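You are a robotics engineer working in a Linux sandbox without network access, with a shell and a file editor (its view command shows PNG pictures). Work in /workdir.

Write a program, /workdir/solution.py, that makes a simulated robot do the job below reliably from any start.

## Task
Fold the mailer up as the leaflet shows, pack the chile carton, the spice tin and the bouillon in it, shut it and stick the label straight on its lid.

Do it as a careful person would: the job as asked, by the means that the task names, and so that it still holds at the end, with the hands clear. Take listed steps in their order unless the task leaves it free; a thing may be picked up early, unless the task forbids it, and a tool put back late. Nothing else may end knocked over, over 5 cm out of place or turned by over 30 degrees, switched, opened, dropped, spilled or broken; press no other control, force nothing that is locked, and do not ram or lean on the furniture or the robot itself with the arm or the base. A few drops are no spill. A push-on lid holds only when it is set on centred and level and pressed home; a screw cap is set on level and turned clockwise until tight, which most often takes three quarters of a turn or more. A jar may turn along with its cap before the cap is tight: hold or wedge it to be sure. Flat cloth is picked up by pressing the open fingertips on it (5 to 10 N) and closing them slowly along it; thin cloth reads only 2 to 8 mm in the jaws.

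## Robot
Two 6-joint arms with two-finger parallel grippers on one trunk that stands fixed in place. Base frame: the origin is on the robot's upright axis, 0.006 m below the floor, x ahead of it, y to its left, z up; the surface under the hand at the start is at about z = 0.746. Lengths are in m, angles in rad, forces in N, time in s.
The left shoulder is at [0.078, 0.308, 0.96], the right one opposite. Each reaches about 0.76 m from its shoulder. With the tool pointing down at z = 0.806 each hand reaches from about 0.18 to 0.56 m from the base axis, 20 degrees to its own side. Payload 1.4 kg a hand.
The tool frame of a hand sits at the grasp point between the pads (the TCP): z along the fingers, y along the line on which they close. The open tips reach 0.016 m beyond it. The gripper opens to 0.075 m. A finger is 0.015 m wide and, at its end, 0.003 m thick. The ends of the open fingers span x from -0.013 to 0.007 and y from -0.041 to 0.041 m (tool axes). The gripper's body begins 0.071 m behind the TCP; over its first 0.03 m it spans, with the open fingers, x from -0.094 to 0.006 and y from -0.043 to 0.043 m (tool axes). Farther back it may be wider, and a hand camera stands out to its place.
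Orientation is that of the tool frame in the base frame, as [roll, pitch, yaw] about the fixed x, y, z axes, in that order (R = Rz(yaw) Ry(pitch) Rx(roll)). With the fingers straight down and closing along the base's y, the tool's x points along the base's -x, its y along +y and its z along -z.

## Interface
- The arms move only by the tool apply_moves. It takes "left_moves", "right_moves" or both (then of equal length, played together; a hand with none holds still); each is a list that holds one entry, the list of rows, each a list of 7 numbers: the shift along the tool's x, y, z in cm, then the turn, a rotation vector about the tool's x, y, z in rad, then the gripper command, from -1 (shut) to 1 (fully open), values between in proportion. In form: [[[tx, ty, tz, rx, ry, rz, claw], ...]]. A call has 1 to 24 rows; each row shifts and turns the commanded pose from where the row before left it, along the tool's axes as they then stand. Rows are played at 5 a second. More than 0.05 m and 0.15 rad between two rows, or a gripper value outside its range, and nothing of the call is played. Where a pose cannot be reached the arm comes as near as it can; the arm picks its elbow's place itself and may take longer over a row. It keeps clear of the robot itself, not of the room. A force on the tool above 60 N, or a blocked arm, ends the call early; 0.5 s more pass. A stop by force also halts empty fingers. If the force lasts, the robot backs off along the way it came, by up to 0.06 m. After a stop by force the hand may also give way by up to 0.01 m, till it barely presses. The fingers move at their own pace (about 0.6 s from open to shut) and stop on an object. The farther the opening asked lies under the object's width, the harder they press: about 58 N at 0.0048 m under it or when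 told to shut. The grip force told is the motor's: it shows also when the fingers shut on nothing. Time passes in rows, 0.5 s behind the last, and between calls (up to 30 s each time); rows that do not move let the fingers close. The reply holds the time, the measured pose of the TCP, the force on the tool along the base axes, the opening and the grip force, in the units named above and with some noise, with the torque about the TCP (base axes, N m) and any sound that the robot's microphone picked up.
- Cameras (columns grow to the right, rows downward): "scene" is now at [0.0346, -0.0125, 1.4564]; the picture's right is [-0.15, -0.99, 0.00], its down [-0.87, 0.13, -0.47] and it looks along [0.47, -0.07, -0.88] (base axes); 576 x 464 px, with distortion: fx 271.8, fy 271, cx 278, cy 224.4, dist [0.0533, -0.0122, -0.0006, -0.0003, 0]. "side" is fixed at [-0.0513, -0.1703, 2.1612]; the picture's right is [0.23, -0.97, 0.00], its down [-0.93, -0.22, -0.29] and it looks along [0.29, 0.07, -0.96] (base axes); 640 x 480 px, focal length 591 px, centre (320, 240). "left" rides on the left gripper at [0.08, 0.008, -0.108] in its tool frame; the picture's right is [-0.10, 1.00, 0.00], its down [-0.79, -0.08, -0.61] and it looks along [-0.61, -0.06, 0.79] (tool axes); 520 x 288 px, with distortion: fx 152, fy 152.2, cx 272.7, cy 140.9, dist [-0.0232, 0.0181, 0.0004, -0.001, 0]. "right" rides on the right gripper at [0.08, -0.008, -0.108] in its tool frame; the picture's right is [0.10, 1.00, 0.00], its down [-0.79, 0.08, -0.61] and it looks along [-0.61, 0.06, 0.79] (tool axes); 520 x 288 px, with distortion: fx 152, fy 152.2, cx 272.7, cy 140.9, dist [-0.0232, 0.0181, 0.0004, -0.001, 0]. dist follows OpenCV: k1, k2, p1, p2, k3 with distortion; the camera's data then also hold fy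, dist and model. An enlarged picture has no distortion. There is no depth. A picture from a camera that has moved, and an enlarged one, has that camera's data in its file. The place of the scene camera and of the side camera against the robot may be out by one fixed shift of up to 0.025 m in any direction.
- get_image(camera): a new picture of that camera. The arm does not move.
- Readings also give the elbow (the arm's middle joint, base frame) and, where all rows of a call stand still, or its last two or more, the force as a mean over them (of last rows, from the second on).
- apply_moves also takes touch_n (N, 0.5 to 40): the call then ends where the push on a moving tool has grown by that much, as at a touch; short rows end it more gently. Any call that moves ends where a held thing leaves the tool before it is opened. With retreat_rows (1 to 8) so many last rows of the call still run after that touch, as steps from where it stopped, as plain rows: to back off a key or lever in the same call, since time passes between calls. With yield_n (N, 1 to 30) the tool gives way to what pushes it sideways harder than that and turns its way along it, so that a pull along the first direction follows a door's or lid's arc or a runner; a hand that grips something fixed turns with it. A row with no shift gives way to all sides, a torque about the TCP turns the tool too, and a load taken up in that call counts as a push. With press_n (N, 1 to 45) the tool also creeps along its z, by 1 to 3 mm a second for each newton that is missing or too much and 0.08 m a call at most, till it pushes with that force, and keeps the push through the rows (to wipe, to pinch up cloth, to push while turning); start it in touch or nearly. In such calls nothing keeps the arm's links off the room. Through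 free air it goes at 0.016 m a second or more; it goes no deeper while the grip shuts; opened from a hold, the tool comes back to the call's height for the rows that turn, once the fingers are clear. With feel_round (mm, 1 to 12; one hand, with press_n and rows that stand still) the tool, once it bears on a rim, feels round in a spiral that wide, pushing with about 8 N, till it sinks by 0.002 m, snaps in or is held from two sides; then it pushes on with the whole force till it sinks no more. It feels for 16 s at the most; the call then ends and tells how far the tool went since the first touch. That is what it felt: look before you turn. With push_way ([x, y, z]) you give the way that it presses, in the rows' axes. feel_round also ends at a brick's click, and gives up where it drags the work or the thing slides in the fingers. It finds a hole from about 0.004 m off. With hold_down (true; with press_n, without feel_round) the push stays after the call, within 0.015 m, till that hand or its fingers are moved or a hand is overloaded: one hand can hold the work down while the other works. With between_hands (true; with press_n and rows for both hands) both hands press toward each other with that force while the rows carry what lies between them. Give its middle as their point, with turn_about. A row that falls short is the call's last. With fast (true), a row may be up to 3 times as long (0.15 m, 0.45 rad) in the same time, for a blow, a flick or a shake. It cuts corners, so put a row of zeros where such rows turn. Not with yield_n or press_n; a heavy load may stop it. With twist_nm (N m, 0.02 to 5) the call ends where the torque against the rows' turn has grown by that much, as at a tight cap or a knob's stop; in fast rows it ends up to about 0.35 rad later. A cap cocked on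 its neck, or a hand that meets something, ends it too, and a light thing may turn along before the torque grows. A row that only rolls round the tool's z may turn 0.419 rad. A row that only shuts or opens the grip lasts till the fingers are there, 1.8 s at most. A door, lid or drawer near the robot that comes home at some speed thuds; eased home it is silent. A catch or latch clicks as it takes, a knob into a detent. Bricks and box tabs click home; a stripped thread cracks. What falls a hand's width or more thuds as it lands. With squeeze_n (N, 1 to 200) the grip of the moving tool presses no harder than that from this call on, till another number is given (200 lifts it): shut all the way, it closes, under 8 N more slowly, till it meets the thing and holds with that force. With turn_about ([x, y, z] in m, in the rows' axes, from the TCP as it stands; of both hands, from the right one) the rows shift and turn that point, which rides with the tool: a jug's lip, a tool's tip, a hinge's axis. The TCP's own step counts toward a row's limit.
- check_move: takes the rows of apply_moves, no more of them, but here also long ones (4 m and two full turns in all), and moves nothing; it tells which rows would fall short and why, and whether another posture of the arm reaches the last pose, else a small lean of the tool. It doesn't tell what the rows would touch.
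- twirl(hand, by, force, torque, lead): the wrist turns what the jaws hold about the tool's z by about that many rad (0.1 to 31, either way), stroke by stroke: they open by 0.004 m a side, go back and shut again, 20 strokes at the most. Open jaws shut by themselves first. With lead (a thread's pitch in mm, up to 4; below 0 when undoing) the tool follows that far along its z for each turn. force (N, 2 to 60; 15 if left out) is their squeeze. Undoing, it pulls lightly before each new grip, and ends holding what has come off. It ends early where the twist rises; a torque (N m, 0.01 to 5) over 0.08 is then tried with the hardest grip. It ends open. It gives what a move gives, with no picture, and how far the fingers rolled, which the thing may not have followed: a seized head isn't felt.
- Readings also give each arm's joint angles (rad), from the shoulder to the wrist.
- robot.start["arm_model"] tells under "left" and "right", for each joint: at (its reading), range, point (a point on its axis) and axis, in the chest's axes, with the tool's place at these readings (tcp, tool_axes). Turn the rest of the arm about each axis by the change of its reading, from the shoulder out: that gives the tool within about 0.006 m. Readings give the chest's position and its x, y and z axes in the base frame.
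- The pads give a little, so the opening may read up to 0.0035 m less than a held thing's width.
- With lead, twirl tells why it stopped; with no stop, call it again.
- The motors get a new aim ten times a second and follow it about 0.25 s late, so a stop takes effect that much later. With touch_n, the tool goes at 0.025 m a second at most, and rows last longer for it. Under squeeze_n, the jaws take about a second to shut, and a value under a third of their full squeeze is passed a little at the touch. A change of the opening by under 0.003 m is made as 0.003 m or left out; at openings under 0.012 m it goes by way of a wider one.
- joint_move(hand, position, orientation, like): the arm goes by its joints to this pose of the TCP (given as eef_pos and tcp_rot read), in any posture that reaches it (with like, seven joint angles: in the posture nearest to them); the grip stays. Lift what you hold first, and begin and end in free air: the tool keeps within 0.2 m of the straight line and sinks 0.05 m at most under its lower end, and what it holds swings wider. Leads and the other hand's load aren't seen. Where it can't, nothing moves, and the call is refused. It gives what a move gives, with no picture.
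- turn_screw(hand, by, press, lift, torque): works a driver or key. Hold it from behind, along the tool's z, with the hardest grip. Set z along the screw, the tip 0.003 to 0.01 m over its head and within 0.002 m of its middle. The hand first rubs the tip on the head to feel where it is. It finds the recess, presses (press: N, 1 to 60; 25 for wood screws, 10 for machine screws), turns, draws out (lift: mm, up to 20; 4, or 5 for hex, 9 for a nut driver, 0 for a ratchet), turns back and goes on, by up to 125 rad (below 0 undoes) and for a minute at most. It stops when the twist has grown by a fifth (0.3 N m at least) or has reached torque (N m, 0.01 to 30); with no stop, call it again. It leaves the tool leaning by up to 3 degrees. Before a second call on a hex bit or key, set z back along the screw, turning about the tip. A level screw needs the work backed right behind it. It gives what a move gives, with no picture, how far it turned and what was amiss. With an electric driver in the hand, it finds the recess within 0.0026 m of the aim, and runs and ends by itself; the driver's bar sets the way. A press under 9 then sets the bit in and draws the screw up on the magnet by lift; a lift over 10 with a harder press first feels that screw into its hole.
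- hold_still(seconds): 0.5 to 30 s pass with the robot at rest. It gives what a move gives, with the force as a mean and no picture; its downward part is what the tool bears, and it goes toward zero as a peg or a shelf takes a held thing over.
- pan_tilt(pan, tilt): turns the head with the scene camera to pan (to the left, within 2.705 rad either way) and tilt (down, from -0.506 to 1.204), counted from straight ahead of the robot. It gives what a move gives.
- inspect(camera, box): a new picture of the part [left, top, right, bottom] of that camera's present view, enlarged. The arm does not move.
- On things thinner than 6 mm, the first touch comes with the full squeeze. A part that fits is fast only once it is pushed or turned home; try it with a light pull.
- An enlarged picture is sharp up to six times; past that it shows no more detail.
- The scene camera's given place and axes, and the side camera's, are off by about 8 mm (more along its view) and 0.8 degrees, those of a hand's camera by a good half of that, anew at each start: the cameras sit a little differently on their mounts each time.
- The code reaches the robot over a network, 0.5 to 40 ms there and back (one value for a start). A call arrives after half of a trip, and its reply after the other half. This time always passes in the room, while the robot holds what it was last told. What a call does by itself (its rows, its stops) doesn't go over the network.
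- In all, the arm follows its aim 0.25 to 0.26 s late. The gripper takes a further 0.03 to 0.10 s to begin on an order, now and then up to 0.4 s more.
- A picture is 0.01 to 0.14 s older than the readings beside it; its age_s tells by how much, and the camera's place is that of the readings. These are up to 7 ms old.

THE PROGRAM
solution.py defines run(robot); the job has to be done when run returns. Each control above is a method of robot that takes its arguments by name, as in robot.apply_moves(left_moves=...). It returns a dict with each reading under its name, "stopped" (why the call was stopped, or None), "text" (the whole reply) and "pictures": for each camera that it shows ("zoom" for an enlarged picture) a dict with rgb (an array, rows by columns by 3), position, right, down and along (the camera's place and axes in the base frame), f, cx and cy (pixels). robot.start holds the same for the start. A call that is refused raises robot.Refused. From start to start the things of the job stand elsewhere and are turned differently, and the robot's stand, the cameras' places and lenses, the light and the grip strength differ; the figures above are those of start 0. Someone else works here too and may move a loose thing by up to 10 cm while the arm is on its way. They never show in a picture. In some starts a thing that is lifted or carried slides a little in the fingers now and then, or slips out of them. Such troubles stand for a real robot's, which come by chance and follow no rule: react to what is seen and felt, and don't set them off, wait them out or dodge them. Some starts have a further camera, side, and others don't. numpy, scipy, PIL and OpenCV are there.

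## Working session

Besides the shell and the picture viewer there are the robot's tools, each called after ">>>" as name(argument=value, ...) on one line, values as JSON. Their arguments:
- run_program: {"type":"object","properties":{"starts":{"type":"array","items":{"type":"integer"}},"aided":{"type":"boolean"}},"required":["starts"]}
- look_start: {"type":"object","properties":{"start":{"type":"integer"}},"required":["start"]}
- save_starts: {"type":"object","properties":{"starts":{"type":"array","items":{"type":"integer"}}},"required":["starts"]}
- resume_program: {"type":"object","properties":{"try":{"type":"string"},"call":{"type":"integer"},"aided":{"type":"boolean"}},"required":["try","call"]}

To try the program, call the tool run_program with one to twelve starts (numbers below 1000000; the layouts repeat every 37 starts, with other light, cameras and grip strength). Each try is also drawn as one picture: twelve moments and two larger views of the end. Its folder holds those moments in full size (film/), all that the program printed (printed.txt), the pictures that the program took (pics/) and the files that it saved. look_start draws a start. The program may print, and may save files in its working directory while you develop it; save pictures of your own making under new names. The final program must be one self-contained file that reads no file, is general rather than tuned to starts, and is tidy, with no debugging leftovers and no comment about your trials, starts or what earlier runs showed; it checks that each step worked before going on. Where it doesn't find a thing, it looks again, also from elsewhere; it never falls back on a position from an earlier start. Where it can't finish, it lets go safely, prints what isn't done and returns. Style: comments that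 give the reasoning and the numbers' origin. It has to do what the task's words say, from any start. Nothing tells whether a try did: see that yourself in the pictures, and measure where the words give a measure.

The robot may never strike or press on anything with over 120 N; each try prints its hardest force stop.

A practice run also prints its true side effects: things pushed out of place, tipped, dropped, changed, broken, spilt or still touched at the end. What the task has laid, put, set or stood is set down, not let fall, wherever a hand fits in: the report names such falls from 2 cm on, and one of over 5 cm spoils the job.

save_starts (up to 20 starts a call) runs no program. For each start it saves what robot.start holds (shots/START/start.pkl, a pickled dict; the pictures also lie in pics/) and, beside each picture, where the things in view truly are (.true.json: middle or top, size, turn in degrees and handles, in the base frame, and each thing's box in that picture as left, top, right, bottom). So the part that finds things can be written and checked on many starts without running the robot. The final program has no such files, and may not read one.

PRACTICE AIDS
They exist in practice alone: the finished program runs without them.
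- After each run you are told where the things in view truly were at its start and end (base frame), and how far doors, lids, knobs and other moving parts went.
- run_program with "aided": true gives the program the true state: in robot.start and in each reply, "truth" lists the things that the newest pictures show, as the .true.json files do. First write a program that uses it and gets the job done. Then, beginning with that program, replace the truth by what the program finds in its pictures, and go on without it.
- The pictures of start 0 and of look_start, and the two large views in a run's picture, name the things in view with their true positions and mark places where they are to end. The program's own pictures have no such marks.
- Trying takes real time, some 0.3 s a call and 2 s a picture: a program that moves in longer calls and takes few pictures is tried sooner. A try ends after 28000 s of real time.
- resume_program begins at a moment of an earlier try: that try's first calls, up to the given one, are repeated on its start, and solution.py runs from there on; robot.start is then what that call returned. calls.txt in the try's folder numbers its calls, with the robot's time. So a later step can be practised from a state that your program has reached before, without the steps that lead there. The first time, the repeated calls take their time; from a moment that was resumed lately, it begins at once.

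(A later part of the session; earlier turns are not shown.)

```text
truly, at the start (base frame, m): mailer middle [0.354, 0.152, 0.74], turned -115.0 degrees; chile carton middle [0.584, 0.41, 0.748], turned 165.0 degrees; mailer inside top [0.357, 0.151, 0.742], turned -115.0 degrees; spice tin middle [0.33, 0.445, 0.747], turned 135.0 degrees; bouillon middle [0.504, -0.155, 0.747], turned 3.0 degrees; label middle [0.516, -0.3, 0.814], turned -114.0 degrees; mailer left front ear middle [0.32, 0.311, 0.74], turned to -0.0 degrees (shut 90.0, open 0.0); mailer front wall middle [0.265, 0.193, 0.74], turned to 0.0 degrees (shut 90.0, open 0.0); mailer left outer wall middle [0.41, 0.275, 0.74], turned to 0.0 degrees (shut 90.0, open 0.0); mailer left wall top middle [0.425, 0.307, 0.74], turned to 0.0 degrees (shut 90.0, open 0.0); mailer left inner wall middle [0.439, 0.338, 0.74], turned to 0.0 degrees (shut 90.0, open 0.0); label feeder middle [0.546, -0.314, 0.776], turned -114.0 degrees; mailer left back ear middle [0.496, 0.23, 0.74], turned to 0.0 degrees (shut 90.0, open 0.0); mailer back wall middle [0.443, 0.111, 0.74], turned to -0.0 degrees (shut 90.0, open 0.0); mailer right front ear middle [0.211, 0.075, 0.74], turned to -0.0 degrees (shut 90.0, open 0.0); mailer right outer wall middle [0.297, 0.03, 0.74], turned to 0.0 degrees (shut 90.0, open 0.0)
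truly, at the end (base frame, m): mailer middle [0.364, 0.044, 0.74], turned -93.0 degrees; chile carton middle [0.369, 0.101, 0.751], turned 176.0 degrees; mailer inside top [0.368, 0.044, 0.742], turned -93.0 degrees; spice tin middle [0.382, 0.047, 0.75], turned 176.0 degrees; bouillon middle [0.376, -0.015, 0.75], turned -2.0 degrees; label middle [0.367, 0.031, 0.803], turned -93.0 degrees; mailer left wall top middle [0.369, 0.144, 0.804], turned to 80.0 degrees (shut 90.0, open 0.0); mailer left front ear middle [0.332, 0.146, 0.771], turned to 89.6 degrees (shut 90.0, open 0.0); mailer left outer wall middle [0.369, 0.147, 0.772], turned to 89.6 degrees (shut 90.0, open 0.0); mailer left inner wall middle [0.369, 0.14, 0.773], turned to 99.3 degrees (shut 90.0, open 0.0); mailer left lid wing middle [0.369, 0.136, 0.777], turned to 89.1 degrees (shut 90.0, open 0.0); mailer left back ear middle [0.405, 0.142, 0.77], turned to 89.6 degrees (shut 90.0, open 0.0); label feeder middle [0.546, -0.314, 0.776], turned -114.0 degrees; mailer lid middle [0.364, 0.044, 0.801], turned to 91.4 degrees (shut 90.0, open 0.0); mailer right wall top middle [0.358, -0.056, 0.804], turned to 79.7 degrees (shut 90.0, open 0.0); mailer front wall middle [0.297, 0.047, 0.771], turned to 89.7 degrees (shut 90.0, open 0.0)
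truly, parts that move: mailer left front ear turns from 90 (shut) to 0 (open) degrees: -0 at the start, -28.2 to 169.1 on the way, 89.6 at the end; mailer front wall turns from 90 (shut) to 0 (open) degrees: 0 at the start, 0 to 147.1 on the way, 89.7 at the end; mailer left outer wall turns from 90 (shut) to 0 (open) degrees: 0 at the start, -0.2 to 90.4 on the way, 89.6 at the end; mailer left wall top turns from 90 (shut) to 0 (open) degrees: 0 at the start, 0 to 98.9 on the way, 80 at the end; mailer left inner wall turns from 90 (shut) to 0 (open) degrees: 0 at the start, 0 to 107.6 on the way, 99.3 at the end; mailer left back ear turns from 90 (shut) to 0 (open) degrees: 0 at the start, -11.4 to 151.5 on the way, 89.6 at the end; mailer back wall turns from 90 (shut) to 0 (open) degrees: -0 at the start, -0 to 141.4 on the way, 90.7 at the end; mailer right front ear turns from 90 (shut) to 0 (open) degrees: -0 at the start, -28.2 to 158.2 on the way, 89.6 at the end

start 72: the program ran to its end; ended at 1531 s after 823 calls; force stops 0; side effects: none; picture: runs/096_start72/film.png
truly, at the start (base frame, m): mailer middle [0.319, -0.077, 0.732], turned -129.0 degrees; chile carton middle [0.525, 0.228, 0.74], turned -115.0 degrees; mailer inside top [0.322, -0.079, 0.734], turned -129.0 degrees; spice tin middle [0.315, 0.189, 0.739], turned 25.0 degrees; bouillon middle [0.526, -0.417, 0.739], turned 47.0 degrees; label middle [0.338, -0.52, 0.806], turned -81.0 degrees; mailer right back ear middle [0.312, -0.239, 0.732], turned to 0.0 degrees (shut 90.0, open 0.0); mailer front wall middle [0.243, -0.015, 0.732], turned to 0.0 degrees (shut 90.0, open 0.0); mailer right wall top middle [0.212, -0.209, 0.732], turned to 0.0 degrees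 (shut 90.0, open 0.0); mailer left front ear middle [0.326, 0.085, 0.732], turned to -0.0 degrees (shut 90.0, open 0.0); mailer right outer wall middle [0.234, -0.182, 0.732], turned to 0.0 degrees (shut 90.0, open 0.0); mailer right inner wall middle [0.19, -0.235, 0.732], turned to 0.0 degrees (shut 90.0, open 0.0); mailer right lid wing middle [0.399, -0.29, 0.732], turned to 0.0 degrees (shut 90.0, open 0.0); mailer left outer wall middle [0.404, 0.028, 0.732], turned to 0.0 degrees (shut 90.0, open 0.0); mailer back wall middle [0.395, -0.139, 0.732], turned to -0.0 degrees (shut 90.0, open 0.0); mailer left wall top middle [0.426, 0.055, 0.732], turned to 0.0 degrees (shut 90.0, open 0.0)
truly, at the end (base frame, m): mailer middle [0.388, 0.001, 0.732], turned -78.0 degrees; chile carton middle [0.382, 0.057, 0.743], turned 13.0 degrees; mailer inside top [0.392, 0.002, 0.734], turned -78.0 degrees; spice tin middle [0.405, 0.008, 0.742], turned 10.0 degrees; bouillon middle [0.406, -0.051, 0.742], turned 12.0 degrees; label middle [0.392, -0.017, 0.795], turned -79.0 degrees; label feeder middle [0.371, -0.515, 0.768], turned -81.0 degrees; mailer left wall top middle [0.367, 0.099, 0.796], turned to 80.5 degrees (shut 90.0, open 0.0); mailer right wall top middle [0.41, -0.097, 0.796], turned to 79.4 degrees (shut 90.0, open 0.0); mailer right front ear middle [0.373, -0.104, 0.763], turned to 89.6 degrees (shut 90.0, open 0.0); mailer left outer wall middle [0.366, 0.102, 0.764], turned to 89.6 degrees (shut 90.0, open 0.0); mailer left front ear middle [0.331, 0.091, 0.763], turned to 89.6 degrees (shut 90.0, open 0.0); mailer left inner wall middle [0.368, 0.095, 0.766], turned to 98.8 degrees (shut 90.0, open 0.0); mailer left lid wing middle [0.368, 0.091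, 0.77], turned to 89.4 degrees (shut 90.0, open 0.0); mailer left back ear middle [0.402, 0.107, 0.762], turned to 89.6 degrees (shut 90.0, open 0.0); mailer right outer wall middle [0.41, -0.1, 0.764], turned to 89.7 degrees (shut 90.0, open 0.0)
truly, parts that move: mailer right back ear turns from 90 (shut) to 0 (open) degrees: 0 at the start, -26.5 to 140 on the way, 89.6 at the end; mailer front wall turns from 90 (shut) to 0 (open) degrees: 0 at the start, 0 to 144.4 on the way, 89.2 at the end; mailer right wall top turns from 90 (shut) to 0 (open) degrees: 0 at the start, 0 to 94.3 on the way, 79.4 at the end; mailer left front ear turns from 90 (shut) to 0 (open) degrees: -0 at the start, -22.4 to 165.5 on the way, 89.6 at the end; mailer right outer wall turns from 90 (shut) to 0 (open) degrees: 0 at the start, -0.1 to 90.6 on the way, 89.7 at the end; mailer right inner wall turns from 90 (shut) to 0 (open) degrees: 0 at the start, 0 to 111.4 on the way, 99.8 at the end; mailer right lid wing turns from 90 (shut) to 0 (open) degrees: 0 at the start, 0 to 153 on the way, 90.5 at the end; mailer left outer wall turns from 90 (shut) to 0 (open) degrees: 0 at the start, 0 to 90.4 on the way, 89.6 at the end

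start 73: the program ran to its end; ended at 1045 s after 585 calls; force stops 0; side effects: kit chiles broken; picture: runs/096_start73/film.png
truly, at the start (base frame, m): mailer middle [0.363, 0.06, 0.742], turned -86.0 degrees; chile carton middle [0.309, 0.491, 0.75], turned 40.0 degrees; mailer inside top [0.367, 0.06, 0.744], turned -86.0 degrees; spice tin middle [0.334, 0.353, 0.749], turned -178.0 degrees; bouillon middle [0.344, -0.306, 0.749], turned -44.0 degrees; label middle [0.478, -0.368, 0.816], turned -69.0 degrees; mailer right front ear middle [0.276, -0.077, 0.742], turned to -0.0 degrees (shut 90.0, open 0.0); mailer left outer wall middle [0.353, 0.194, 0.742], turned to 0.0 degrees (shut 90.0, open 0.0); mailer left wall top middle [0.351, 0.229, 0.742], turned to 0.0 degrees (shut 90.0, open 0.0); mailer left inner wall middle [0.348, 0.263, 0.742], turned to 0.0 degrees (shut 90.0, open 0.0); mailer left front ear middle [0.257, 0.182, 0.742], turned to -0.0 degrees (shut 90.0, open 0.0); mailer right outer wall middle [0.373, -0.075, 0.742], turned to 0.0 degrees (shut 90.0, open 0.0); mailer right wall top middle [0.376, -0.11, 0.742], turned to 0.0 degrees (shut 90.0, open 0.0); mailer left back ear middle [0.45, 0.196, 0.742], turned to 0.0 degrees (shut 90.0, open 0.0); mailer front wall middle [0.266, 0.052, 0.742], turned to 0.0 degrees (shut 90.0, open 0.0); mailer right inner wall middle [0.378, -0.144, 0.742], turned to 0.0 degrees (shut 90.0, open 0.0)
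truly, at the end (base frame, m): mailer middle [0.401, 0.078, 0.742], turned -90.0 degrees; chile carton middle [0.317, 0.484, 0.75], turned 41.0 degrees; mailer inside top [0.405, 0.078, 0.744], turned -90.0 degrees; spice tin middle [0.533, 0.359, 0.749], turned -137.0 degrees; bouillon middle [0.344, -0.306, 0.749], turned -44.0 degrees; label middle [0.478, -0.368, 0.816], turned -69.0 degrees; mailer left lid wing middle [0.465, 0.194, 0.872], turned to 6.4 degrees (shut 90.0, open 0.0); mailer left wall top middle [0.4, 0.178, 0.806], turned to 80.0 degrees (shut 90.0, open 0.0); label feeder middle [0.509, -0.357, 0.778], turned -69.0 degrees; mailer left front ear middle [0.363, 0.177, 0.773], turned to 89.6 degrees (shut 90.0, open 0.0); mailer left outer wall middle [0.4, 0.181, 0.774], turned to 89.6 degrees (shut 90.0, open 0.0); mailer left inner wall middle [0.4, 0.174, 0.775], turned to 99.3 degrees (shut 90.0, open 0.0); mailer left back ear middle [0.437, 0.178, 0.773], turned to 89.6 degrees (shut 90.0, open 0.0); mailer tuck flap middle [0.47, 0.078, 0.963], turned to 0.7 degrees (shut 90.0, open 0.0); mailer front wall middle [0.334, 0.077, 0.774], turned to 89.0 degrees (shut 90.0, open 0.0); mailer lid middle [0.469, 0.078, 0.87], turned to -0.2 degrees (shut 90.0, open 0.0)
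truly, parts that move: mailer right front ear turns from 90 (shut) to 0 (open) degrees: -0 at the start, -27.9 to 154.8 on the way, 89.6 at the end; mailer left outer wall turns from 90 (shut) to 0 (open) degrees: 0 at the start, -0.3 to 90.4 on the way, 89.6 at the end; mailer left wall top turns from 90 (shut) to 0 (open) degrees: 0 at the start, 0 to 98.3 on the way, 80 at the end; mailer left inner wall turns from 90 (shut) to 0 (open) degrees: 0 at the start, 0 to 109.5 on the way, 99.3 at the end; mailer left front ear turns from 90 (shut) to 0 (open) degrees: -0 at the start, -27.9 to 164.7 on the way, 89.6 at the end; mailer right outer wall turns from 90 (shut) to 0 (open) degrees: 0 at the start, 0 to 90.4 on the way, 89.6 at the end; mailer right wall top turns from 90 (shut) to 0 (open) degrees: 0 at the start, 0 to 97.8 on the way, 81.3 at the end; mailer left back ear turns from 90 (shut) to 0 (open) degrees: 0 at the start, -20.8 to 154.4 on the way, 89.6 at the end

start 74: the program ran to its end; ended at 1874 s after 970 calls; force stops 0; side effects: none; picture: runs/096_start74/film.png
truly, at the start (base frame, m): mailer middle [0.345, -0.064, 0.748], turned -79.0 degrees; chile carton middle [0.682, 0.144, 0.755], turned -46.0 degrees; mailer inside top [0.349, -0.063, 0.749], turned -79.0 degrees; spice tin middle [0.432, 0.316, 0.755], turned 124.0 degrees; bouillon middle [0.214, -0.443, 0.754], turned -178.0 degrees; label middle [0.462, -0.351, 0.821], turned -117.0 degrees; mailer left wall top middle [0.312, 0.102, 0.748], turned to 0.0 degrees (shut 90.0, open 0.0); mailer left outer wall middle [0.319, 0.068, 0.748], turned to 0.0 degrees (shut 90.0, open 0.0); mailer right front ear middle [0.275, -0.21, 0.748], turned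 to -0.0 degrees (shut 90.0, open 0.0); mailer left inner wall middle [0.306, 0.136, 0.748], turned to 0.0 degrees (shut 90.0, open 0.0); mailer right wall top middle [0.378, -0.231, 0.748], turned to 0.0 degrees (shut 90.0, open 0.0); mailer right outer wall middle [0.371, -0.197, 0.748], turned to 0.0 degrees (shut 90.0, open 0.0); mailer right inner wall middle [0.385, -0.265, 0.748], turned to 0.0 degrees (shut 90.0, open 0.0); mailer left back ear middle [0.415, 0.082, 0.748], turned to 0.0 degrees (shut 90.0, open 0.0); mailer left front ear middle [0.225, 0.044, 0.748], turned to -0.0 degrees (shut 90.0, open 0.0); mailer right back ear middle [0.465, -0.173, 0.748], turned to 0.0 degrees (shut 90.0, open 0.0)
truly, at the end (base frame, m): mailer middle [0.415, -0.001, 0.748], turned -87.0 degrees; chile carton middle [0.415, 0.059, 0.758], turned -1.0 degrees; mailer inside top [0.419, -0.001, 0.749], turned -87.0 degrees; spice tin middle [0.41, -0.002, 0.758], turned -178.0 degrees; bouillon middle [0.427, -0.064, 0.757], turned -180.0 degrees; label middle [0.417, -0.022, 0.81], turned -85.0 degrees; label feeder middle [0.491, -0.367, 0.784], turned -117.0 degrees; mailer left wall top middle [0.411, 0.099, 0.811], turned to 80.7 degrees (shut 90.0, open 0.0); mailer right wall top middle [0.42, -0.101, 0.811], turned to 79.9 degrees (shut 90.0, open 0.0); mailer left front ear middle [0.374, 0.097, 0.778], turned to 89.6 degrees (shut 90.0, open 0.0); mailer left outer wall middle [0.41, 0.102, 0.779], turned to 89.6 degrees (shut 90.0, open 0.0); mailer left inner wall middle [0.411, 0.095, 0.781], turned to 98.6 degrees (shut 90.0, open 0.0); mailer right outer wall middle [0.42, -0.104, 0.779], turned to 89.6 degrees (shut 90.0, open 0.0); mailer left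 lid wing middle [0.411, 0.09, 0.785], turned to 90.9 degrees (shut 90.0, open 0.0); mailer right inner wall middle [0.42, -0.097, 0.781], turned to 99.3 degrees (shut 90.0, open 0.0); mailer right lid wing middle [0.419, -0.093, 0.785], turned to 91.2 degrees (shut 90.0, open 0.0)
truly, parts that move: mailer left wall top turns from 90 (shut) to 0 (open) degrees: 0 at the start, 0 to 99 on the way, 80.7 at the end; mailer left outer wall turns from 90 (shut) to 0 (open) degrees: 0 at the start, -0.6 to 90.4 on the way, 89.6 at the end; mailer right front ear turns from 90 (shut) to 0 (open) degrees: -0 at the start, -14.8 to 158.6 on the way, 89.6 at the end; mailer left inner wall turns from 90 (shut) to 0 (open) degrees: 0 at the start, 0 to 109.4 on the way, 98.6 at the end; mailer right wall top turns from 90 (shut) to 0 (open) degrees: 0 at the start, 0 to 98 on the way, 79.9 at the end; mailer right outer wall turns from 90 (shut) to 0 (open) degrees: 0 at the start, -0.1 to 90.4 on the way, 89.6 at the end; mailer right inner wall turns from 90 (shut) to 0 (open) degrees: 0 at the start, 0 to 110.1 on the way, 99.3 at the end; mailer left back ear turns from 90 (shut) to 0 (open) degrees: 0 at the start, -5.8 to 157.3 on the way, 89.6 at the end

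start 75: the program ran to its end; ended at 810 s after 498 calls; force stops 0; side effects: none; picture: runs/096_start75/film.png
truly, at the start (base frame, m): mailer middle [0.351, 0.022, 0.744], turned -116.0 degrees; chile carton middle [0.589, 0.367, 0.752], turned -75.0 degrees; mailer inside top [0.355, 0.021, 0.746], turned -116.0 degrees; spice tin middle [0.375, 0.31, 0.751], turned 1.0 degrees; bouillon middle [0.383, -0.323, 0.751], turned -140.0 degrees; label middle [0.541, -0.413, 0.818], turned -105.0 degrees; mailer right outer wall middle [0.291, -0.099, 0.744], turned to 0.0 degrees (shut 90.0, open 0.0); mailer right wall top middle [0.276, -0.13, 0.744], turned to 0.0 degrees (shut 90.0, open 0.0); mailer right back ear middle [0.38, -0.137, 0.744], turned to 0.0 degrees (shut 90.0, open 0.0); mailer right inner wall middle [0.261, -0.161, 0.744], turned to 0.0 degrees (shut 90.0, open 0.0); mailer right front ear middle [0.207, -0.051, 0.744], turned to -0.0 degrees (shut 90.0, open 0.0); mailer back wall middle [0.439, -0.021, 0.744], turned to -0.0 degrees (shut 90.0, open 0.0); mailer front wall middle [0.263, 0.066, 0.744], turned to 0.0 degrees (shut 90.0, open 0.0); mailer left front ear middle [0.321, 0.182, 0.744], turned to -0.0 degrees (shut 90.0, open 0.0); mailer left outer wall middle [0.411, 0.144, 0.744], turned to 0.0 degrees (shut 90.0, open 0.0); mailer right lid wing middle [0.476, -0.168, 0.744], turned to 0.0 degrees (shut 90.0, open 0.0)
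truly, at the end (base frame, m): mailer middle [0.387, 0.014, 0.744], turned -87.0 degrees; chile carton middle [0.54, 0.476, 0.752], turned -50.0 degrees; mailer inside top [0.391, 0.014, 0.746], turned -87.0 degrees; spice tin middle [0.476, 0.347, 0.751], turned 3.0 degrees; bouillon middle [0.383, -0.323, 0.751], turned -140.0 degrees; label middle [0.541, -0.413, 0.818], turned -105.0 degrees; mailer left lid wing middle [0.45, 0.132, 0.874], turned to 1.4 degrees (shut 90.0, open 0.0); mailer left wall top middle [0.383, 0.114, 0.808], turned to 80.1 degrees (shut 90.0, open 0.0); mailer right lid wing middle [0.46, -0.098, 0.874], turned to 1.2 degrees (shut 90.0, open 0.0); mailer left front ear middle [0.345, 0.112, 0.775], turned to 89.6 degrees (shut 90.0, open 0.0); mailer left outer wall middle [0.382, 0.117, 0.776], turned to 89.6 degrees (shut 90.0, open 0.0); mailer right wall top middle [0.392, -0.086, 0.808], turned to 80.2 degrees (shut 90.0, open 0.0); mailer left inner wall middle [0.383, 0.11, 0.778], turned to 99.1 degrees (shut 90.0, open 0.0); mailer right front ear middle [0.355, -0.088, 0.775], turned to 89.6 degrees (shut 90.0, open 0.0); label feeder middle [0.573, -0.422, 0.78], turned -105.0 degrees; mailer left back ear middle [0.419, 0.116, 0.775], turned to 89.6 degrees (shut 90.0, open 0.0)
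truly, parts that move: mailer right outer wall turns from 90 (shut) to 0 (open) degrees: 0 at the start, -0.1 to 90.5 on the way, 89.6 at the end; mailer right wall top turns from 90 (shut) to 0 (open) degrees: 0 at the start, -0.1 to 98.2 on the way, 80.2 at the end; mailer right back ear turns from 90 (shut) to 0 (open) degrees: 0 at the start, -13.8 to 155.6 on the way, 89.6 at the end; mailer right inner wall turns from 90 (shut) to 0 (open) degrees: 0 at the start, 0 to 110.3 on the way, 99 at the end; mailer right front ear turns from 90 (shut) to 0 (open) degrees: -0 at the start, -22.1 to 160.7 on the way, 89.6 at the end; mailer back wall turns from 90 (shut) to 0 (open) degrees: -0 at the start, -0 to 142.5 on the way, 89.2 at the end; mailer front wall turns from 90 (shut) to 0 (open) degrees: 0 at the start, 0 to 144.3 on the way, 88.9 at the end; mailer left front ear turns from 90 (shut) to 0 (open) degrees: -0 at the start, -22.1 to 165.3 on the way, 89.6 at the end

start 76: the program ran to its end; ended at 1374 s after 747 calls; force stops 0; side effects: none; picture: runs/096_start76/film.png
truly, at the start (base frame, m): mailer middle [0.295, 0.038, 0.735], turned -84.0 degrees; chile carton middle [0.447, 0.318, 0.742], turned 68.0 degrees; mailer inside top [0.299, 0.039, 0.736], turned -84.0 degrees; spice tin middle [0.385, 0.435, 0.742], turned -30.0 degrees; bouillon middle [0.219, -0.286, 0.741], turned -83.0 degrees; label middle [0.351, -0.324, 0.809], turned -75.0 degrees; mailer right outer wall middle [0.309, -0.096, 0.735], turned to 0.0 degrees (shut 90.0, open 0.0); mailer right wall top middle [0.312, -0.131, 0.735], turned to 0.0 degrees (shut 90.0, open 0.0); mailer right inner wall middle [0.316, -0.165, 0.735], turned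 to 0.0 degrees (shut 90.0, open 0.0); mailer right back ear middle [0.404, -0.081, 0.735], turned to 0.0 degrees (shut 90.0, open 0.0); mailer right front ear middle [0.212, -0.101, 0.735], turned to -0.0 degrees (shut 90.0, open 0.0); mailer left inner wall middle [0.275, 0.242, 0.735], turned to 0.0 degrees (shut 90.0, open 0.0); mailer left wall top middle [0.278, 0.207, 0.735], turned to 0.0 degrees (shut 90.0, open 0.0); mailer back wall middle [0.393, 0.048, 0.735], turned to -0.0 degrees (shut 90.0, open 0.0); mailer left outer wall middle [0.281, 0.173, 0.735], turned to 0.0 degrees (shut 90.0, open 0.0); mailer left back ear middle [0.378, 0.177, 0.735], turned to 0.0 degrees (shut 90.0, open 0.0)
truly, at the end (base frame, m): mailer middle [0.373, 0.079, 0.735], turned -92.0 degrees; chile carton middle [0.379, 0.134, 0.745], turned -1.0 degrees; mailer inside top [0.377, 0.079, 0.736], turned -92.0 degrees; spice tin middle [0.386, 0.074, 0.745], turned -4.0 degrees; bouillon middle [0.375, 0.016, 0.744], turned 178.0 degrees; label middle [0.378, 0.058, 0.798], turned -91.0 degrees; label feeder middle [0.383, -0.316, 0.771], turned -75.0 degrees; mailer left wall top middle [0.376, 0.179, 0.799], turned to 81.0 degrees (shut 90.0, open 0.0); mailer left front ear middle [0.339, 0.18, 0.766], turned to 89.6 degrees (shut 90.0, open 0.0); mailer left outer wall middle [0.376, 0.182, 0.767], turned to 89.6 degrees (shut 90.0, open 0.0); mailer left lid wing middle [0.375, 0.171, 0.772], turned to 89.1 degrees (shut 90.0, open 0.0); mailer left inner wall middle [0.376, 0.175, 0.768], turned to 98.3 degrees (shut 90.0, open 0.0); mailer left back ear middle [0.412, 0.178, 0.765], turned to 89.6 degrees (shut 90.0, open 0.0); mailer lid middle [0.374, 0.079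, 0.796], turned to 90.9 degrees (shut 90.0, open 0.0); mailer front wall middle [0.306, 0.081, 0.766], turned to 89.2 degrees (shut 90.0, open 0.0); mailer tuck flap middle [0.309, 0.081, 0.765], turned to 88.7 degrees (shut 90.0, open 0.0)
truly, parts that move: mailer right outer wall turns from 90 (shut) to 0 (open) degrees: 0 at the start, -0.1 to 90.4 on the way, 89.6 at the end; mailer right wall top turns from 90 (shut) to 0 (open) degrees: 0 at the start, 0 to 98.9 on the way, 80.7 at the end; mailer right inner wall turns from 90 (shut) to 0 (open) degrees: 0 at the start, 0 to 109.7 on the way, 98.5 at the end; mailer right back ear turns from 90 (shut) to 0 (open) degrees: 0 at the start, -12.2 to 154.3 on the way, 89.6 at the end; mailer right front ear turns from 90 (shut) to 0 (open) degrees: -0 at the start, -19.5 to 158.2 on the way, 89.6 at the end; mailer left inner wall turns from 90 (shut) to 0 (open) degrees: 0 at the start, 0 to 108.3 on the way, 98.3 at the end; mailer left wall top turns from 90 (shut) to 0 (open) degrees: 0 at the start, 0 to 98.2 on the way, 81 at the end; mailer back wall turns from 90 (shut) to 0 (open) degrees: -0 at the start, -0 to 95.3 on the way, 91.1 at the end

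start 77: the program ran to its end; ended at 1405 s after 750 calls; force stops 0; side effects: none; picture: runs/096_start77/film.png
truly, at the start (base frame, m): mailer middle [0.264, -0.157, 0.743], turned -106.0 degrees; chile carton middle [0.394, 0.353, 0.751], turned 133.0 degrees; mailer inside top [0.268, -0.158, 0.745], turned -106.0 degrees; spice tin middle [0.463, 0.015, 0.75], turned 75.0 degrees; bouillon middle [0.232, -0.517, 0.75], turned -138.0 degrees; label middle [0.369, -0.452, 0.817], turned -81.0 degrees; mailer right back ear middle [0.321, -0.309, 0.743], turned to 0.0 degrees (shut 90.0, open 0.0); mailer right wall top middle [0.216, -0.32, 0.743], turned to 0.0 degrees (shut 90.0, open 0.0); mailer right outer wall middle [0.226, -0.286, 0.743], turned to 0.0 degrees (shut 90.0, open 0.0); mailer right inner wall middle [0.207, -0.353, 0.743], turned to 0.0 degrees (shut 90.0, open 0.0); label feeder middle [0.402, -0.447, 0.779], turned -81.0 degrees; mailer right lid wing middle [0.42, -0.323, 0.743], turned to 0.0 degrees (shut 90.0, open 0.0); mailer back wall middle [0.359, -0.184, 0.743], turned to -0.0 degrees (shut 90.0, open 0.0); mailer right front ear middle [0.135, -0.254, 0.743], turned to -0.0 degrees (shut 90.0, open 0.0); mailer lid middle [0.451, -0.212, 0.743], turned to -0.0 degrees (shut 90.0, open 0.0); mailer front wall middle [0.171, -0.129, 0.743], turned to 0.0 degrees (shut 90.0, open 0.0)
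truly, at the end (base frame, m): mailer middle [0.384, -0.021, 0.743], turned -87.0 degrees; chile carton middle [0.388, 0.038, 0.754], turned -177.0 degrees; mailer inside top [0.388, -0.021, 0.745], turned -87.0 degrees; spice tin middle [0.398, -0.017, 0.753], turned -179.0 degrees; bouillon middle [0.398, -0.078, 0.753], turned -177.0 degrees; label middle [0.378, -0.04, 0.805], turned -87.0 degrees; label feeder middle [0.402, -0.447, 0.779], turned -81.0 degrees; mailer right wall top middle [0.39, -0.121, 0.807], turned to 80.6 degrees (shut 90.0, open 0.0); mailer right outer wall middle [0.39, -0.125, 0.775], turned to 89.6 degrees (shut 90.0, open 0.0); mailer right inner wall middle [0.39, -0.118, 0.776], turned to 98.7 degrees (shut 90.0, open 0.0); mailer right lid wing middle [0.39, -0.113, 0.78], turned to 90.0 degrees (shut 90.0, open 0.0); mailer right back ear middle [0.426, -0.119, 0.773], turned to 89.6 degrees (shut 90.0, open 0.0); mailer left wall top middle [0.378, 0.079, 0.807], turned to 81.0 degrees (shut 90.0, open 0.0); mailer left front ear middle [0.341, 0.076, 0.774], turned to 89.6 degrees (shut 90.0, open 0.0); mailer left outer wall middle [0.378, 0.082, 0.775], turned to 89.6 degrees (shut 90.0, open 0.0); mailer left inner wall middle [0.378, 0.075, 0.776], turned to 98.3 degrees (shut 90.0, open 0.0)
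truly, parts that move: mailer right back ear turns from 90 (shut) to 0 (open) degrees: 0 at the start, -18.1 to 153.9 on the way, 89.6 at the end; mailer right wall top turns from 90 (shut) to 0 (open) degrees: 0 at the start, 0 to 98.6 on the way, 80.6 at the end; mailer right outer wall turns from 90 (shut) to 0 (open) degrees: 0 at the start, -0.1 to 90.4 on the way, 89.6 at the end; mailer right inner wall turns from 90 (shut) to 0 (open) degrees: 0 at the start, 0 to 109.6 on the way, 98.7 at the end; mailer right lid wing turns from 90 (shut) to 0 (open) degrees: 0 at the start, 0 to 152.1 on the way, 90 at the end; mailer back wall turns from 90 (shut) to 0 (open) degrees: -0 at the start, -0 to 108.6 on the way, 90.8 at the end; mailer right front ear turns from 90 (shut) to 0 (open) degrees: -0 at the start, -20.8 to 160.4 on the way, 89.6 at the end; mailer lid turns from 90 (shut) to 0 (open) degrees: -0 at the start, -13.7 to 91.5 on the way, 91.3 at the end

start 78: the program ran to its end; ended at 1392 s after 754 calls; force stops 0; side effects: none; picture: runs/096_start78/film.png
truly, at the start (base frame, m): mailer middle [0.448, -0.158, 0.737], turned -106.0 degrees; chile carton middle [0.517, 0.203, 0.744], turned -83.0 degrees; mailer inside top [0.452, -0.159, 0.738], turned -106.0 degrees; spice tin middle [0.409, 0.162, 0.744], turned -115.0 degrees; bouillon middle [0.311, -0.468, 0.743], turned -2.0 degrees; label middle [0.435, -0.486, 0.81], turned -89.0 degrees; mailer left front ear middle [0.391, -0.006, 0.737], turned to -0.0 degrees (shut 90.0, open 0.0); mailer right front ear middle [0.32, -0.256, 0.737], turned to -0.0 degrees (shut 90.0, open 0.0); mailer front wall middle [0.354, -0.131, 0.737], turned to 0.0 degrees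 (shut 90.0, open 0.0); mailer right wall top middle [0.402, -0.321, 0.737], turned to 0.0 degrees (shut 90.0, open 0.0); mailer right outer wall middle [0.411, -0.287, 0.737], turned to 0.0 degrees (shut 90.0, open 0.0); mailer right inner wall middle [0.392, -0.354, 0.737], turned to 0.0 degrees (shut 90.0, open 0.0); mailer left outer wall middle [0.485, -0.028, 0.737], turned to 0.0 degrees (shut 90.0, open 0.0); mailer left wall top middle [0.495, 0.006, 0.737], turned to 0.0 degrees (shut 90.0, open 0.0); mailer left inner wall middle [0.504, 0.039, 0.737], turned to 0.0 degrees (shut 90.0, open 0.0); mailer right back ear middle [0.506, -0.309, 0.737], turned to 0.0 degrees (shut 90.0, open 0.0)
truly, at the end (base frame, m): mailer middle [0.398, -0.001, 0.737], turned -88.0 degrees; chile carton middle [0.407, 0.056, 0.747], turned 1.0 degrees; mailer inside top [0.402, -0.001, 0.738], turned -88.0 degrees; spice tin middle [0.41, -0.005, 0.747], turned 1.0 degrees; bouillon middle [0.416, -0.064, 0.746], turned 1.0 degrees; label middle [0.403, -0.023, 0.799], turned -88.0 degrees; label feeder middle [0.468, -0.485, 0.773], turned -89.0 degrees; mailer left wall top middle [0.395, 0.099, 0.8], turned to 81.4 degrees (shut 90.0, open 0.0); mailer left front ear middle [0.358, 0.098, 0.767], turned to 89.6 degrees (shut 90.0, open 0.0); mailer right wall top middle [0.401, -0.101, 0.8], turned to 80.1 degrees (shut 90.0, open 0.0); mailer left outer wall middle [0.394, 0.102, 0.768], turned to 89.6 degrees (shut 90.0, open 0.0); mailer right front ear middle [0.364, -0.102, 0.767], turned to 89.6 degrees (shut 90.0, open 0.0); mailer left inner wall middle [0.395, 0.095, 0.77], turned to 97.9 degrees (shut 90.0, open 0.0); mailer left lid wing middle [0.394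, 0.091, 0.774], turned to 91.0 degrees (shut 90.0, open 0.0); mailer right outer wall middle [0.401, -0.104, 0.768], turned to 89.6 degrees (shut 90.0, open 0.0); mailer left back ear middle [0.431, 0.1, 0.766], turned to 89.6 degrees (shut 90.0, open 0.0)
truly, parts that move: mailer left front ear turns from 90 (shut) to 0 (open) degrees: -0 at the start, -25.9 to 160.6 on the way, 89.6 at the end; mailer right front ear turns from 90 (shut) to 0 (open) degrees: -0 at the start, -25.9 to 161.9 on the way, 89.6 at the end; mailer front wall turns from 90 (shut) to 0 (open) degrees: 0 at the start, 0 to 145.7 on the way, 89.3 at the end; mailer right wall top turns from 90 (shut) to 0 (open) degrees: 0 at the start, 0 to 97.6 on the way, 80.1 at the end; mailer right outer wall turns from 90 (shut) to 0 (open) degrees: 0 at the start, -0.1 to 90.5 on the way, 89.6 at the end; mailer right inner wall turns from 90 (shut) to 0 (open) degrees: 0 at the start, 0 to 109.2 on the way, 99.2 at the end; mailer left outer wall turns from 90 (shut) to 0 (open) degrees: 0 at the start, 0 to 90.4 on the way, 89.6 at the end; mailer left wall top turns from 90 (shut) to 0 (open) degrees: 0 at the start, 0 to 98.2 on the way, 81.4 at the end

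start 79: the program ran to its end; ended at 1532 s after 806 calls; force stops 0; side effects: none; picture: runs/096_start79/film.png
truly, at the start (base frame, m): mailer middle [0.236, -0.09, 0.744], turned -95.0 degrees; chile carton middle [0.23, 0.244, 0.752], turned -124.0 degrees; mailer inside top [0.24, -0.091, 0.746], turned -95.0 degrees; spice tin middle [0.444, 0.115, 0.751], turned 58.0 degrees; bouillon middle [0.212, -0.381, 0.751], turned 74.0 degrees; label middle [0.455, -0.379, 0.818], turned -76.0 degrees; mailer left outer wall middle [0.249, 0.044, 0.744], turned to 0.0 degrees (shut 90.0, open 0.0); mailer left wall top middle [0.252, 0.079, 0.744], turned to 0.0 degrees (shut 90.0, open 0.0); mailer left back ear middle [0.345, 0.03, 0.744], turned to 0.0 degrees (shut 90.0, open 0.0); mailer left inner wall middle [0.255, 0.113, 0.744], turned to 0.0 degrees (shut 90.0, open 0.0); mailer left front ear middle [0.152, 0.048, 0.744], turned to -0.0 degrees (shut 90.0, open 0.0); mailer back wall middle [0.334, -0.1, 0.744], turned to -0.0 degrees (shut 90.0, open 0.0); mailer left lid wing middle [0.442, 0.006, 0.744], turned to 0.0 degrees (shut 90.0, open 0.0); mailer front wall middle [0.139, -0.081, 0.744], turned to 0.0 degrees (shut 90.0, open 0.0); mailer right back ear middle [0.32, -0.229, 0.744], turned to 0.0 degrees (shut 90.0, open 0.0); mailer right wall top middle [0.22, -0.26, 0.744], turned to 0.0 degrees (shut 90.0, open 0.0)
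truly, at the end (base frame, m): mailer middle [0.394, 0.0, 0.744], turned -92.0 degrees; chile carton middle [0.405, 0.057, 0.755], turned 178.0 degrees; mailer inside top [0.398, 0.0, 0.746], turned -92.0 degrees; spice tin middle [0.398, -0.002, 0.754], turned 178.0 degrees; bouillon middle [0.407, -0.061, 0.754], turned -2.0 degrees; label middle [0.4, -0.02, 0.807], turned -92.0 degrees; label feeder middle [0.488, -0.371, 0.78], turned -76.0 degrees; mailer left wall top middle [0.397, 0.1, 0.808], turned to 79.7 degrees (shut 90.0, open 0.0); mailer right wall top middle [0.39, -0.1, 0.808], turned to 80.5 degrees (shut 90.0, open 0.0); mailer left front ear middle [0.36, 0.101, 0.775], turned to 89.6 degrees (shut 90.0, open 0.0); mailer left outer wall middle [0.397, 0.103, 0.776], turned to 89.7 degrees (shut 90.0, open 0.0); mailer right outer wall middle [0.39, -0.104, 0.776], turned to 89.6 degrees (shut 90.0, open 0.0); mailer left inner wall middle [0.397, 0.096, 0.777], turned to 99.5 degrees (shut 90.0, open 0.0); mailer left lid wing middle [0.397, 0.092, 0.781], turned to 90.1 degrees (shut 90.0, open 0.0); mailer right inner wall middle [0.391, -0.097, 0.777], turned to 98.7 degrees (shut 90.0, open 0.0); mailer right lid wing middle [0.39, -0.092, 0.781], turned to 91.3 degrees (shut 90.0, open 0.0)
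truly, parts that move: mailer left outer wall turns from 90 (shut) to 0 (open) degrees: 0 at the start, 0 to 90.4 on the way, 89.7 at the end; mailer left wall top turns from 90 (shut) to 0 (open) degrees: 0 at the start, 0 to 98.2 on the way, 79.7 at the end; mailer left back ear turns from 90 (shut) to 0 (open) degrees: 0 at the start, -24.6 to 155.5 on the way, 89.6 at the end; mailer left inner wall turns from 90 (shut) to 0 (open) degrees: 0 at the start, 0 to 109.3 on the way, 99.5 at the end; mailer left front ear turns from 90 (shut) to 0 (open) degrees: -0 at the start, -19.1 to 160.5 on the way, 89.6 at the end; mailer back wall turns from 90 (shut) to 0 (open) degrees: -0 at the start, -0 to 146.4 on the way, 91.2 at the end; mailer left lid wing turns from 90 (shut) to 0 (open) degrees: 0 at the start, 0 to 152.2 on the way, 90.1 at the end; mailer front wall turns from 90 (shut) to 0 (open) degrees: 0 at the start, 0 to 143.2 on the way, 89.2 at the end
```

```bash
cd /workdir; for s in 70 65 73 75 71 57 72 74 76 77 78 79; do echo "--- $s"; grep "^>>\|^FAIL" runs/096_start$s/log.txt | cut -c1-150 | head -20; done
```

```text
--- 70
>> While trying to fold the front wall: out of reach.
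>> While trying to fold the front wall: the mailer has moved.
>> While trying to fold the front wall: the mailer has moved.
FAIL Trouble('could not fold the front wall') phases:3021 front_wall:2467 fold_in_turn:2117 insist:1470
--- 65
FAIL Trouble('could not pack the bouillon') phases:3021 packing:1899 insist:1470
--- 73
>> While trying to pack the chile carton: the fingers have missed the chile carton.
>> While trying to pack the chile carton: the fingers have missed the chile carton.
>> While trying to pack the chile carton: the fingers have missed the chile carton.
>> While trying to pack the chile carton: the fingers have missed the chile carton.
>> While trying to pack the chile carton: the fingers have missed the chile carton.
>> While trying to pack the chile carton: the fingers have missed the chile carton.
>> While trying to pack the chile carton: the fingers have missed the chile carton.
FAIL Trouble('could not pack the chile carton') phases:3021 packing:1899 insist:1470
--- 75
>> While trying to move the spice tin out of the way: stopped in row 5 (left hand): the held thing left the tool; the commanded pose is now the measur
>> While trying to move the spice tin out of the way: the spice tin has moved.
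>> While trying to pack the chile carton: stopped in row 8 (left hand): the held thing left the tool; the commanded pose is now the measured one.
>> While trying to pack the chile carton: the chile carton has moved.
>> While trying to pack the chile carton: the chile carton has moved.
>> While trying to pack the chile carton: the chile carton has moved.
>> While trying to pack the chile carton: the chile carton has moved.
>> While trying to pack the chile carton: the fingers have missed the chile carton.
>> While trying to pack the chile carton: the chile carton has moved.
FAIL Trouble('could not pack the chile carton') phases:3021 packing:1899 insist:1470
--- 71
>> While trying to fold the front wall: the finger has slipped off.
>> While trying to pack the spice tin: stopped in row 5 (left hand): the held thing left the tool; the commanded pose is now the measured one.
--- 57
>> While trying to pack the spice tin: the spice tin has moved.
--- 72
>> While trying to fold the front wall: the finger has slipped off.
>> While trying to pack the chile carton: stopped in row 4 (left hand): the held thing left the tool; the commanded pose is now the measured one.
>> While trying to pack the bouillon: stopped in row 5 (right hand): the held thing left the tool; the commanded pose is now the measured one.
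--- 74
>> While trying to bring the mailer within reach: a finger has slipped off the edge.
>> While trying to tuck in the flap: could not fold the left lid wing.
--- 76
>> While trying to fold the front wall: the finger has slipped off.
--- 77
>> While trying to fold the front wall: the finger has slipped off.
--- 78
>> While trying to fold the front wall: the finger has slipped off.
--- 79
>> While trying to move the spice tin out of the way: the spice tin has moved.
```

```bash
cd /workdir && grep -n "^==" runs/096_start65/log.txt; awk '/== sides/,0' runs/096_start65/log.txt | grep -n "BOU\|bouillon\|draw" | cut -c1-170 | head -70
```

```text
16:== getting_ready call 100 t121 cpu7
90:== front_wall call 208 t292 cpu16
121:== back_wall call 257 t404 cpu28
149:== ears call 308 t562 cpu77
260:== sides call 455 t862 cpu110
2:456 recheck bouillon None True 0.99 err 1,2,1/0
59:534 recheck bouillon None True 0.99 err 1,2,1/0
61:536 recheck bouillon right True 0.89 err 3,2,1/-1
66:542 picked_up r263,-166,10 e1,3,2 f-1,0,-1 | BOU242,-262,738/-98/0
67:543 picked_up r263,-166,10 e1,3,2 f0,0,-1 w45.6/5 | BOU244,-260,739/-104/0
68:544 picked_up r263,-166,29 e1,0,0 f0,0,-2 w45.6/6 | BOU241,-260,756/-104/0
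70:546 put_in travel | BOU398,-43,816/177/16
72:550 put_in r60,8,46 e1,-5,-6 f0,0,0 w45.6/5 | BOU404,-55,766/177/16
73:554 put_in r60,8,18 e1,0,4 f0,-1,1 w45.6/5 | CAR396,63,743/0/0 BOU409,-54,749/176/16
75:556 put_in r50,8,17 e8,0,6 f4,-3,1 w45.6/6 | BOU409,-52,749/176/17
76:557 put_in r47,8,17 e9,0,6 f4,-3,1 w45.6/5 | BOU409,-51,749/176/17 lid-3.6
78:559 put_in r47,8,13 e10,0,10 f3,-2,3 | BOU409,-54,741/176/0
82:567 recheck bouillon None True 0.97 err 2,0,6/-0
86:571 draw_along travel | MAI396,8,732/-88/0
87:572 draw_along r62,8,23 e3,-7,-2 f0,-2,6 |
88:573 draw_along r53,0,23 e6,-3,-2 f0,1,1 |
89:574 draw_along r49,2,23 e10,-6,-2 f3,-3,6 |
90:575 draw_along r46,5,23 e13,-8,-2 f4,-4,7 |
91:576 draw_along r42,7,23 e17,-10,-3 f4,-5,8 |
92:577 draw_along r53,0,98 e-3,1,0 f-1,-1,0 | TIN416,4,742/-180/0
96:585 recheck bouillon None True 0.97 err 2,-1,6/-0
100:590 draw_along r62,8,23 e3,-7,-2 f1,-2,6 |
101:591 draw_along r53,0,23 e7,-2,-1 f0,2,0 |
102:592 draw_along r48,2,23 e11,-5,-2 f3,-3,6 | BOU410,-54,741/176/0
103:593 draw_along r44,4,23 e15,-6,-3 f4,-4,7 | BOU410,-54,741/175/0
104:594 draw_along r40,6,23 e19,-8,-3 f5,-5,8 |
105:595 draw_along r53,0,98 e-3,1,1 f1,0,-2 |
108:603 recheck bouillon None True 0.97 err 3,0,6/1
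112:608 draw_along r61,8,23 e2,-6,-2 f0,-3,6 |
113:609 draw_along r53,0,23 e8,0,-1 f0,3,0 |
114:610 draw_along r48,0,23 e12,-1,-2 f3,-2,4 |
115:611 draw_along r43,1,23 e16,-2,-2 f4,-3,6 |
116:612 draw_along r40,2,23 e19,-3,-3 f5,-4,7 |
117:613 draw_along r53,0,98 e-4,2,1 f0,-1,0 |
120:621 recheck bouillon None True 0.97 err 2,-1,6/0
124:626 draw_along r61,9,23 e3,-7,-2 f0,-2,6 |
125:627 draw_along r53,0,23 e7,-1,-1 f-1,2,0 |
126:628 draw_along r48,1,23 e11,-2,-2 f3,-3,6 |
127:629 draw_along r44,1,23 e15,-3,-3 f4,-3,6 |
128:630 draw_along r40,2,23 e19,-4,-2 f4,-4,6 |
129:631 draw_along r53,0,98 e-4,3,2 f-1,0,-1 |
133:639 recheck bouillon None True 0.97 err 2,-1,6/0
137:644 draw_along r61,9,23 e3,-5,-2 f1,-2,6 |
138:645 draw_along r53,0,23 e9,2,-2 f0,3,0 |
139:646 draw_along r47,-1,23 e13,2,-2 f4,-2,4 |
140:647 draw_along r42,-2,23 e18,2,-2 f5,-2,5 |
141:648 draw_along r37,-2,23 e22,2,-2 f5,-2,6 |
142:649 draw_along r53,0,98 e-3,3,0 f0,0,-1 |
145:657 recheck bouillon None True 0.97 err 2,-1,6/0
149:662 draw_along r61,9,23 e2,-4,-2 f0,-2,6 |
150:663 draw_along r53,0,23 e8,3,-1 f-1,3,0 |
151:664 draw_along r48,-2,23 e11,3,-2 f3,-1,4 |
152:665 draw_along r44,-3,23 e15,3,-2 f4,-1,4 |
153:666 draw_along r40,-3,23 e18,4,-2 f4,-1,4 |
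154:667 draw_along r53,0,98 e-2,5,1 f-1,-1,-2 |
157:675 recheck bouillon None True 0.97 err 2,-1,6/-0
158:FAIL Trouble('could not pack the bouillon') phases:3021 packing:1899 insist:1470
```

```bash
cd /workdir && awk '/== sides/,0' runs/096_start73/log.txt | cut -c1-170 | head -60; grep -n "def clasp" -A32 src/45_move.py
```

```text
== sides call 395 t766 cpu85
396 recheck bouillon None True 0.99 err 1,0,0/0
397 recheck chile carton None True 0.95 err 1,1,0/1
398 recheck label feeder None True 0.99 err 1,1,0/-0
399 recheck spice tin None True 0.92 err -1,0,0/-0
400 recheck chile carton None True 0.95 err 1,1,0/1
402 recheck chile carton left True 0.99 err 1,4,0/-0
403 picked_up l-416,-89,25 e1,-3,-2 f0,0,1 |
406 picked_up l-416,-89,5 e2,-2,-1 f0,0,3 |
407 picked_up l-416,-89,6 e1,0,0 f-1,0,-2 |
408 picked_up l-416,-89,6 e1,0,0 f-1,1,-2 |
409 picked_up l-416,-89,6 e1,-1,0 f-1,1,-1 |
!! 410 picked_up heard: crack
410 picked_up l-416,-89,6 e1,0,1 f-1,1,-1 | CAR311,490,750/40/0
411 picked_up l-416,-89,6 e1,0,1 f-1,1,-2 |
412 picked_up l-416,-89,6 e1,0,1 f-1,1,-2 |
413 picked_up l-416,-89,6 e1,0,1 f-1,1,-1 |
414 picked_up l-416,-89,6 e1,0,1 f-1,1,-1 |
415 picked_up l-416,-89,6 e1,0,1 f-1,1,-1 |
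416 picked_up l-416,-89,6 e1,0,1 f-1,1,-1 |
417 picked_up l-416,-89,6 e1,0,1 f-1,1,-2 |
418 picked_up l-416,-89,6 e1,0,1 f-1,1,-1 |
419 picked_up l-416,-89,6 e1,0,1 f-1,1,-1 |
>> While trying to pack the chile carton: the fingers have missed the chile carton.
420 insist l-416,-89,6 e1,0,1 f-1,1,-1 |
421 insist l-416,-89,6 e1,0,1 f-1,1,-2 |
422 insist l-416,-89,91 e-3,6,4 f-1,-1,-1 |
427 recheck chile carton None True 0.89 err 0,1,0/3
429 recheck chile carton left True 0.92 err 0,3,0/0
430 picked_up l-414,-87,25 e2,-4,-4 f0,0,2 |
432 picked_up l-414,-87,5 e2,-4,-2 f1,-1,5 |
433 picked_up l-414,-87,9 e-1,0,1 f0,-1,-2 |
434 picked_up l-414,-87,9 e0,0,1 f0,-1,-2 |
435 picked_up l-414,-87,9 e0,0,1 f0,0,-2 |
436 picked_up l-414,-87,9 e0,0,2 f0,0,-2 | CAR311,489,750/41/0
437 picked_up l-414,-87,9 e0,0,2 f0,0,-2 |
438 picked_up l-414,-87,9 e0,0,2 f0,0,-2 |
439 picked_up l-414,-87,9 e0,0,2 f0,0,-2 |
440 picked_up l-414,-87,9 e0,0,2 f-1,0,-2 |
441 picked_up l-414,-87,9 e0,0,2 f0,0,-2 |
442 picked_up l-414,-87,9 e-1,0,2 f0,0,-2 | CAR312,489,750/41/0
443 picked_up l-414,-87,9 e-1,0,2 f0,0,-2 |
444 picked_up l-414,-87,9 e-1,0,2 f0,0,-2 |
445 picked_up l-414,-87,9 e-1,0,2 f0,0,-2 |
>> While trying to pack the chile carton: the fingers have missed the chile carton.
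446 insist l-414,-87,9 e-1,0,2 f0,0,-2 |
447 insist l-414,-87,9 e-1,0,2 f0,0,-2 |
448 insist l-414,-87,94 e-3,4,4 f0,0,-1 |
453 recheck chile carton None True 0.89 err 0,1,0/2
455 recheck chile carton left True 0.92 err 1,4,0/-0
456 picked_up l-413,-87,25 e2,-4,-3 f0,0,1 |
458 picked_up l-413,-87,5 e1,-3,-1 f1,0,6 |
459 picked_up l-413,-87,11 e-2,3,2 f-1,1,-2 |
460 picked_up l-413,-87,11 e-1,2,2 f0,0,-2 |
461 picked_up l-413,-87,11 e-1,1,2 f0,0,-2 |
462 picked_up l-413,-87,11 e-1,1,2 f0,0,-2 | CAR312,488,750/41/0
463 picked_up l-413,-87,11 e-1,2,2 f0,0,-2 |
464 picked_up l-413,-87,11 e-1,1,2 f0,0,-2 |
465 picked_up l-413,-87,11 e-2,1,2 f0,0,-2 | CAR313,488,750/41/0
466 picked_up l-413,-87,11 e-1,1,2 f0,0,-1 |
195:    def clasp(self, arm, width):
196-        """Grip a carton of known width lightly. The fingers' aim moves in jumps of 3 mm, whatever the limit on their squeeze,
197-        and a carton cracks when a jump ends that deep in it. So they start from where the second jump ends just inside."""
198-        def aim(opening, rows, squeeze):
199-            arm.claw = claw_for(opening)
200-            return self.hands.move({arm: Step(arm.goal, rows=rows)}, rest=0, squeeze_n=squeeze)
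201-
202-        arm.holding = True
203-        for end in width - np.array([1, 1.4, 1.8, 1.8]) * MM:
204-            aim(end + 14 * MM, 3, 2)
205-            aim(end + 6 * MM, 3, 200)
206-            stopped = aim(end + 0.5 * MM, 8, 2)
207-            if not stopped and 1.7 < arm.grip_force < 15 and arm.width < width + 3.5 * MM:
208-                break
209-
210-    def release(self, arm, steps):
211-        """Open the fingers, and only then lift the limit on their squeeze, which makes them slow and inexact."""
212-        self.hands.move({arm: steps}, rest=0)
213-        self.hands.move({arm: Step(arm.goal)}, rest=0, squeeze_n=200)
214-        arm.holding = False
215-
216-    def wait(self, seconds):
217-        self.hands.robot.hold_still(seconds=seconds)
218-
219-
```

```bash
cd /workdir && ls runs/096_start73 | head -30; sed -n 405,422p runs/096_start73/calls.txt | cut -c1-260; grep -n "picked_up" runs/096_start73/log.txt | head -14 | cut -c1-150
```

```text
back_wall.pkl
calls.txt
ears.pkl
film
film.png
front_wall.pkl
getting_ready.pkl
lags.pkl
log.txt
look009.pkl
look088.pkl
look092.pkl
look123.pkl
look127.pkl
look140.pkl
look148.pkl
look181.pkl
look188.pkl
look198.pkl
look208.pkl
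look217.pkl
look231.pkl
look240.pkl
look246.pkl
look256.pkl
look265.pkl
look272.pkl
look283.pkl
look293.pkl
look303.pkl
405 776.6 s apply_moves
406 778.4 s apply_moves
407 779.3 s apply_moves
408 780.9 s apply_moves
409 782.0 s apply_moves
410 784.2 s apply_moves
411 785.5 s apply_moves
412 786.9 s apply_moves
413 789.2 s apply_moves
414 790.6 s apply_moves
415 791.7 s apply_moves
416 794.1 s apply_moves
417 795.2 s apply_moves
418 796.5 s apply_moves
419 798.7 s apply_moves
420 800.9 s apply_moves
421 801.6 s apply_moves
422 803.8 s apply_moves
24:111 picked_up l-295,-7,24 e0,-3,-2 f-1,0,1 |
25:113 picked_up l-295,-7,5 e0,-1,-2 f0,0,1 |
26:114 picked_up l-295,-7,5 e0,-1,-2 f0,0,1 |
27:115 picked_up l-295,-7,5 e0,-2,-3 f0,0,2 w47.6/12 | TIN334,351,749/-178/0
28:116 picked_up l-295,-7,29 e1,-1,0 f-1,0,-2 w47.6/12 | TIN335,352,778/-178/0
221:403 picked_up l-416,-89,25 e1,-3,-2 f0,0,1 |
222:406 picked_up l-416,-89,5 e2,-2,-1 f0,0,3 |
223:407 picked_up l-416,-89,6 e1,0,0 f-1,0,-2 |
224:408 picked_up l-416,-89,6 e1,0,0 f-1,1,-2 |
225:409 picked_up l-416,-89,6 e1,-1,0 f-1,1,-1 |
226:!! 410 picked_up heard: crack
227:410 picked_up l-416,-89,6 e1,0,1 f-1,1,-1 | CAR311,490,750/40/0
228:411 picked_up l-416,-89,6 e1,0,1 f-1,1,-2 |
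229:412 picked_up l-416,-89,6 e1,0,1 f-1,1,-2 |
```

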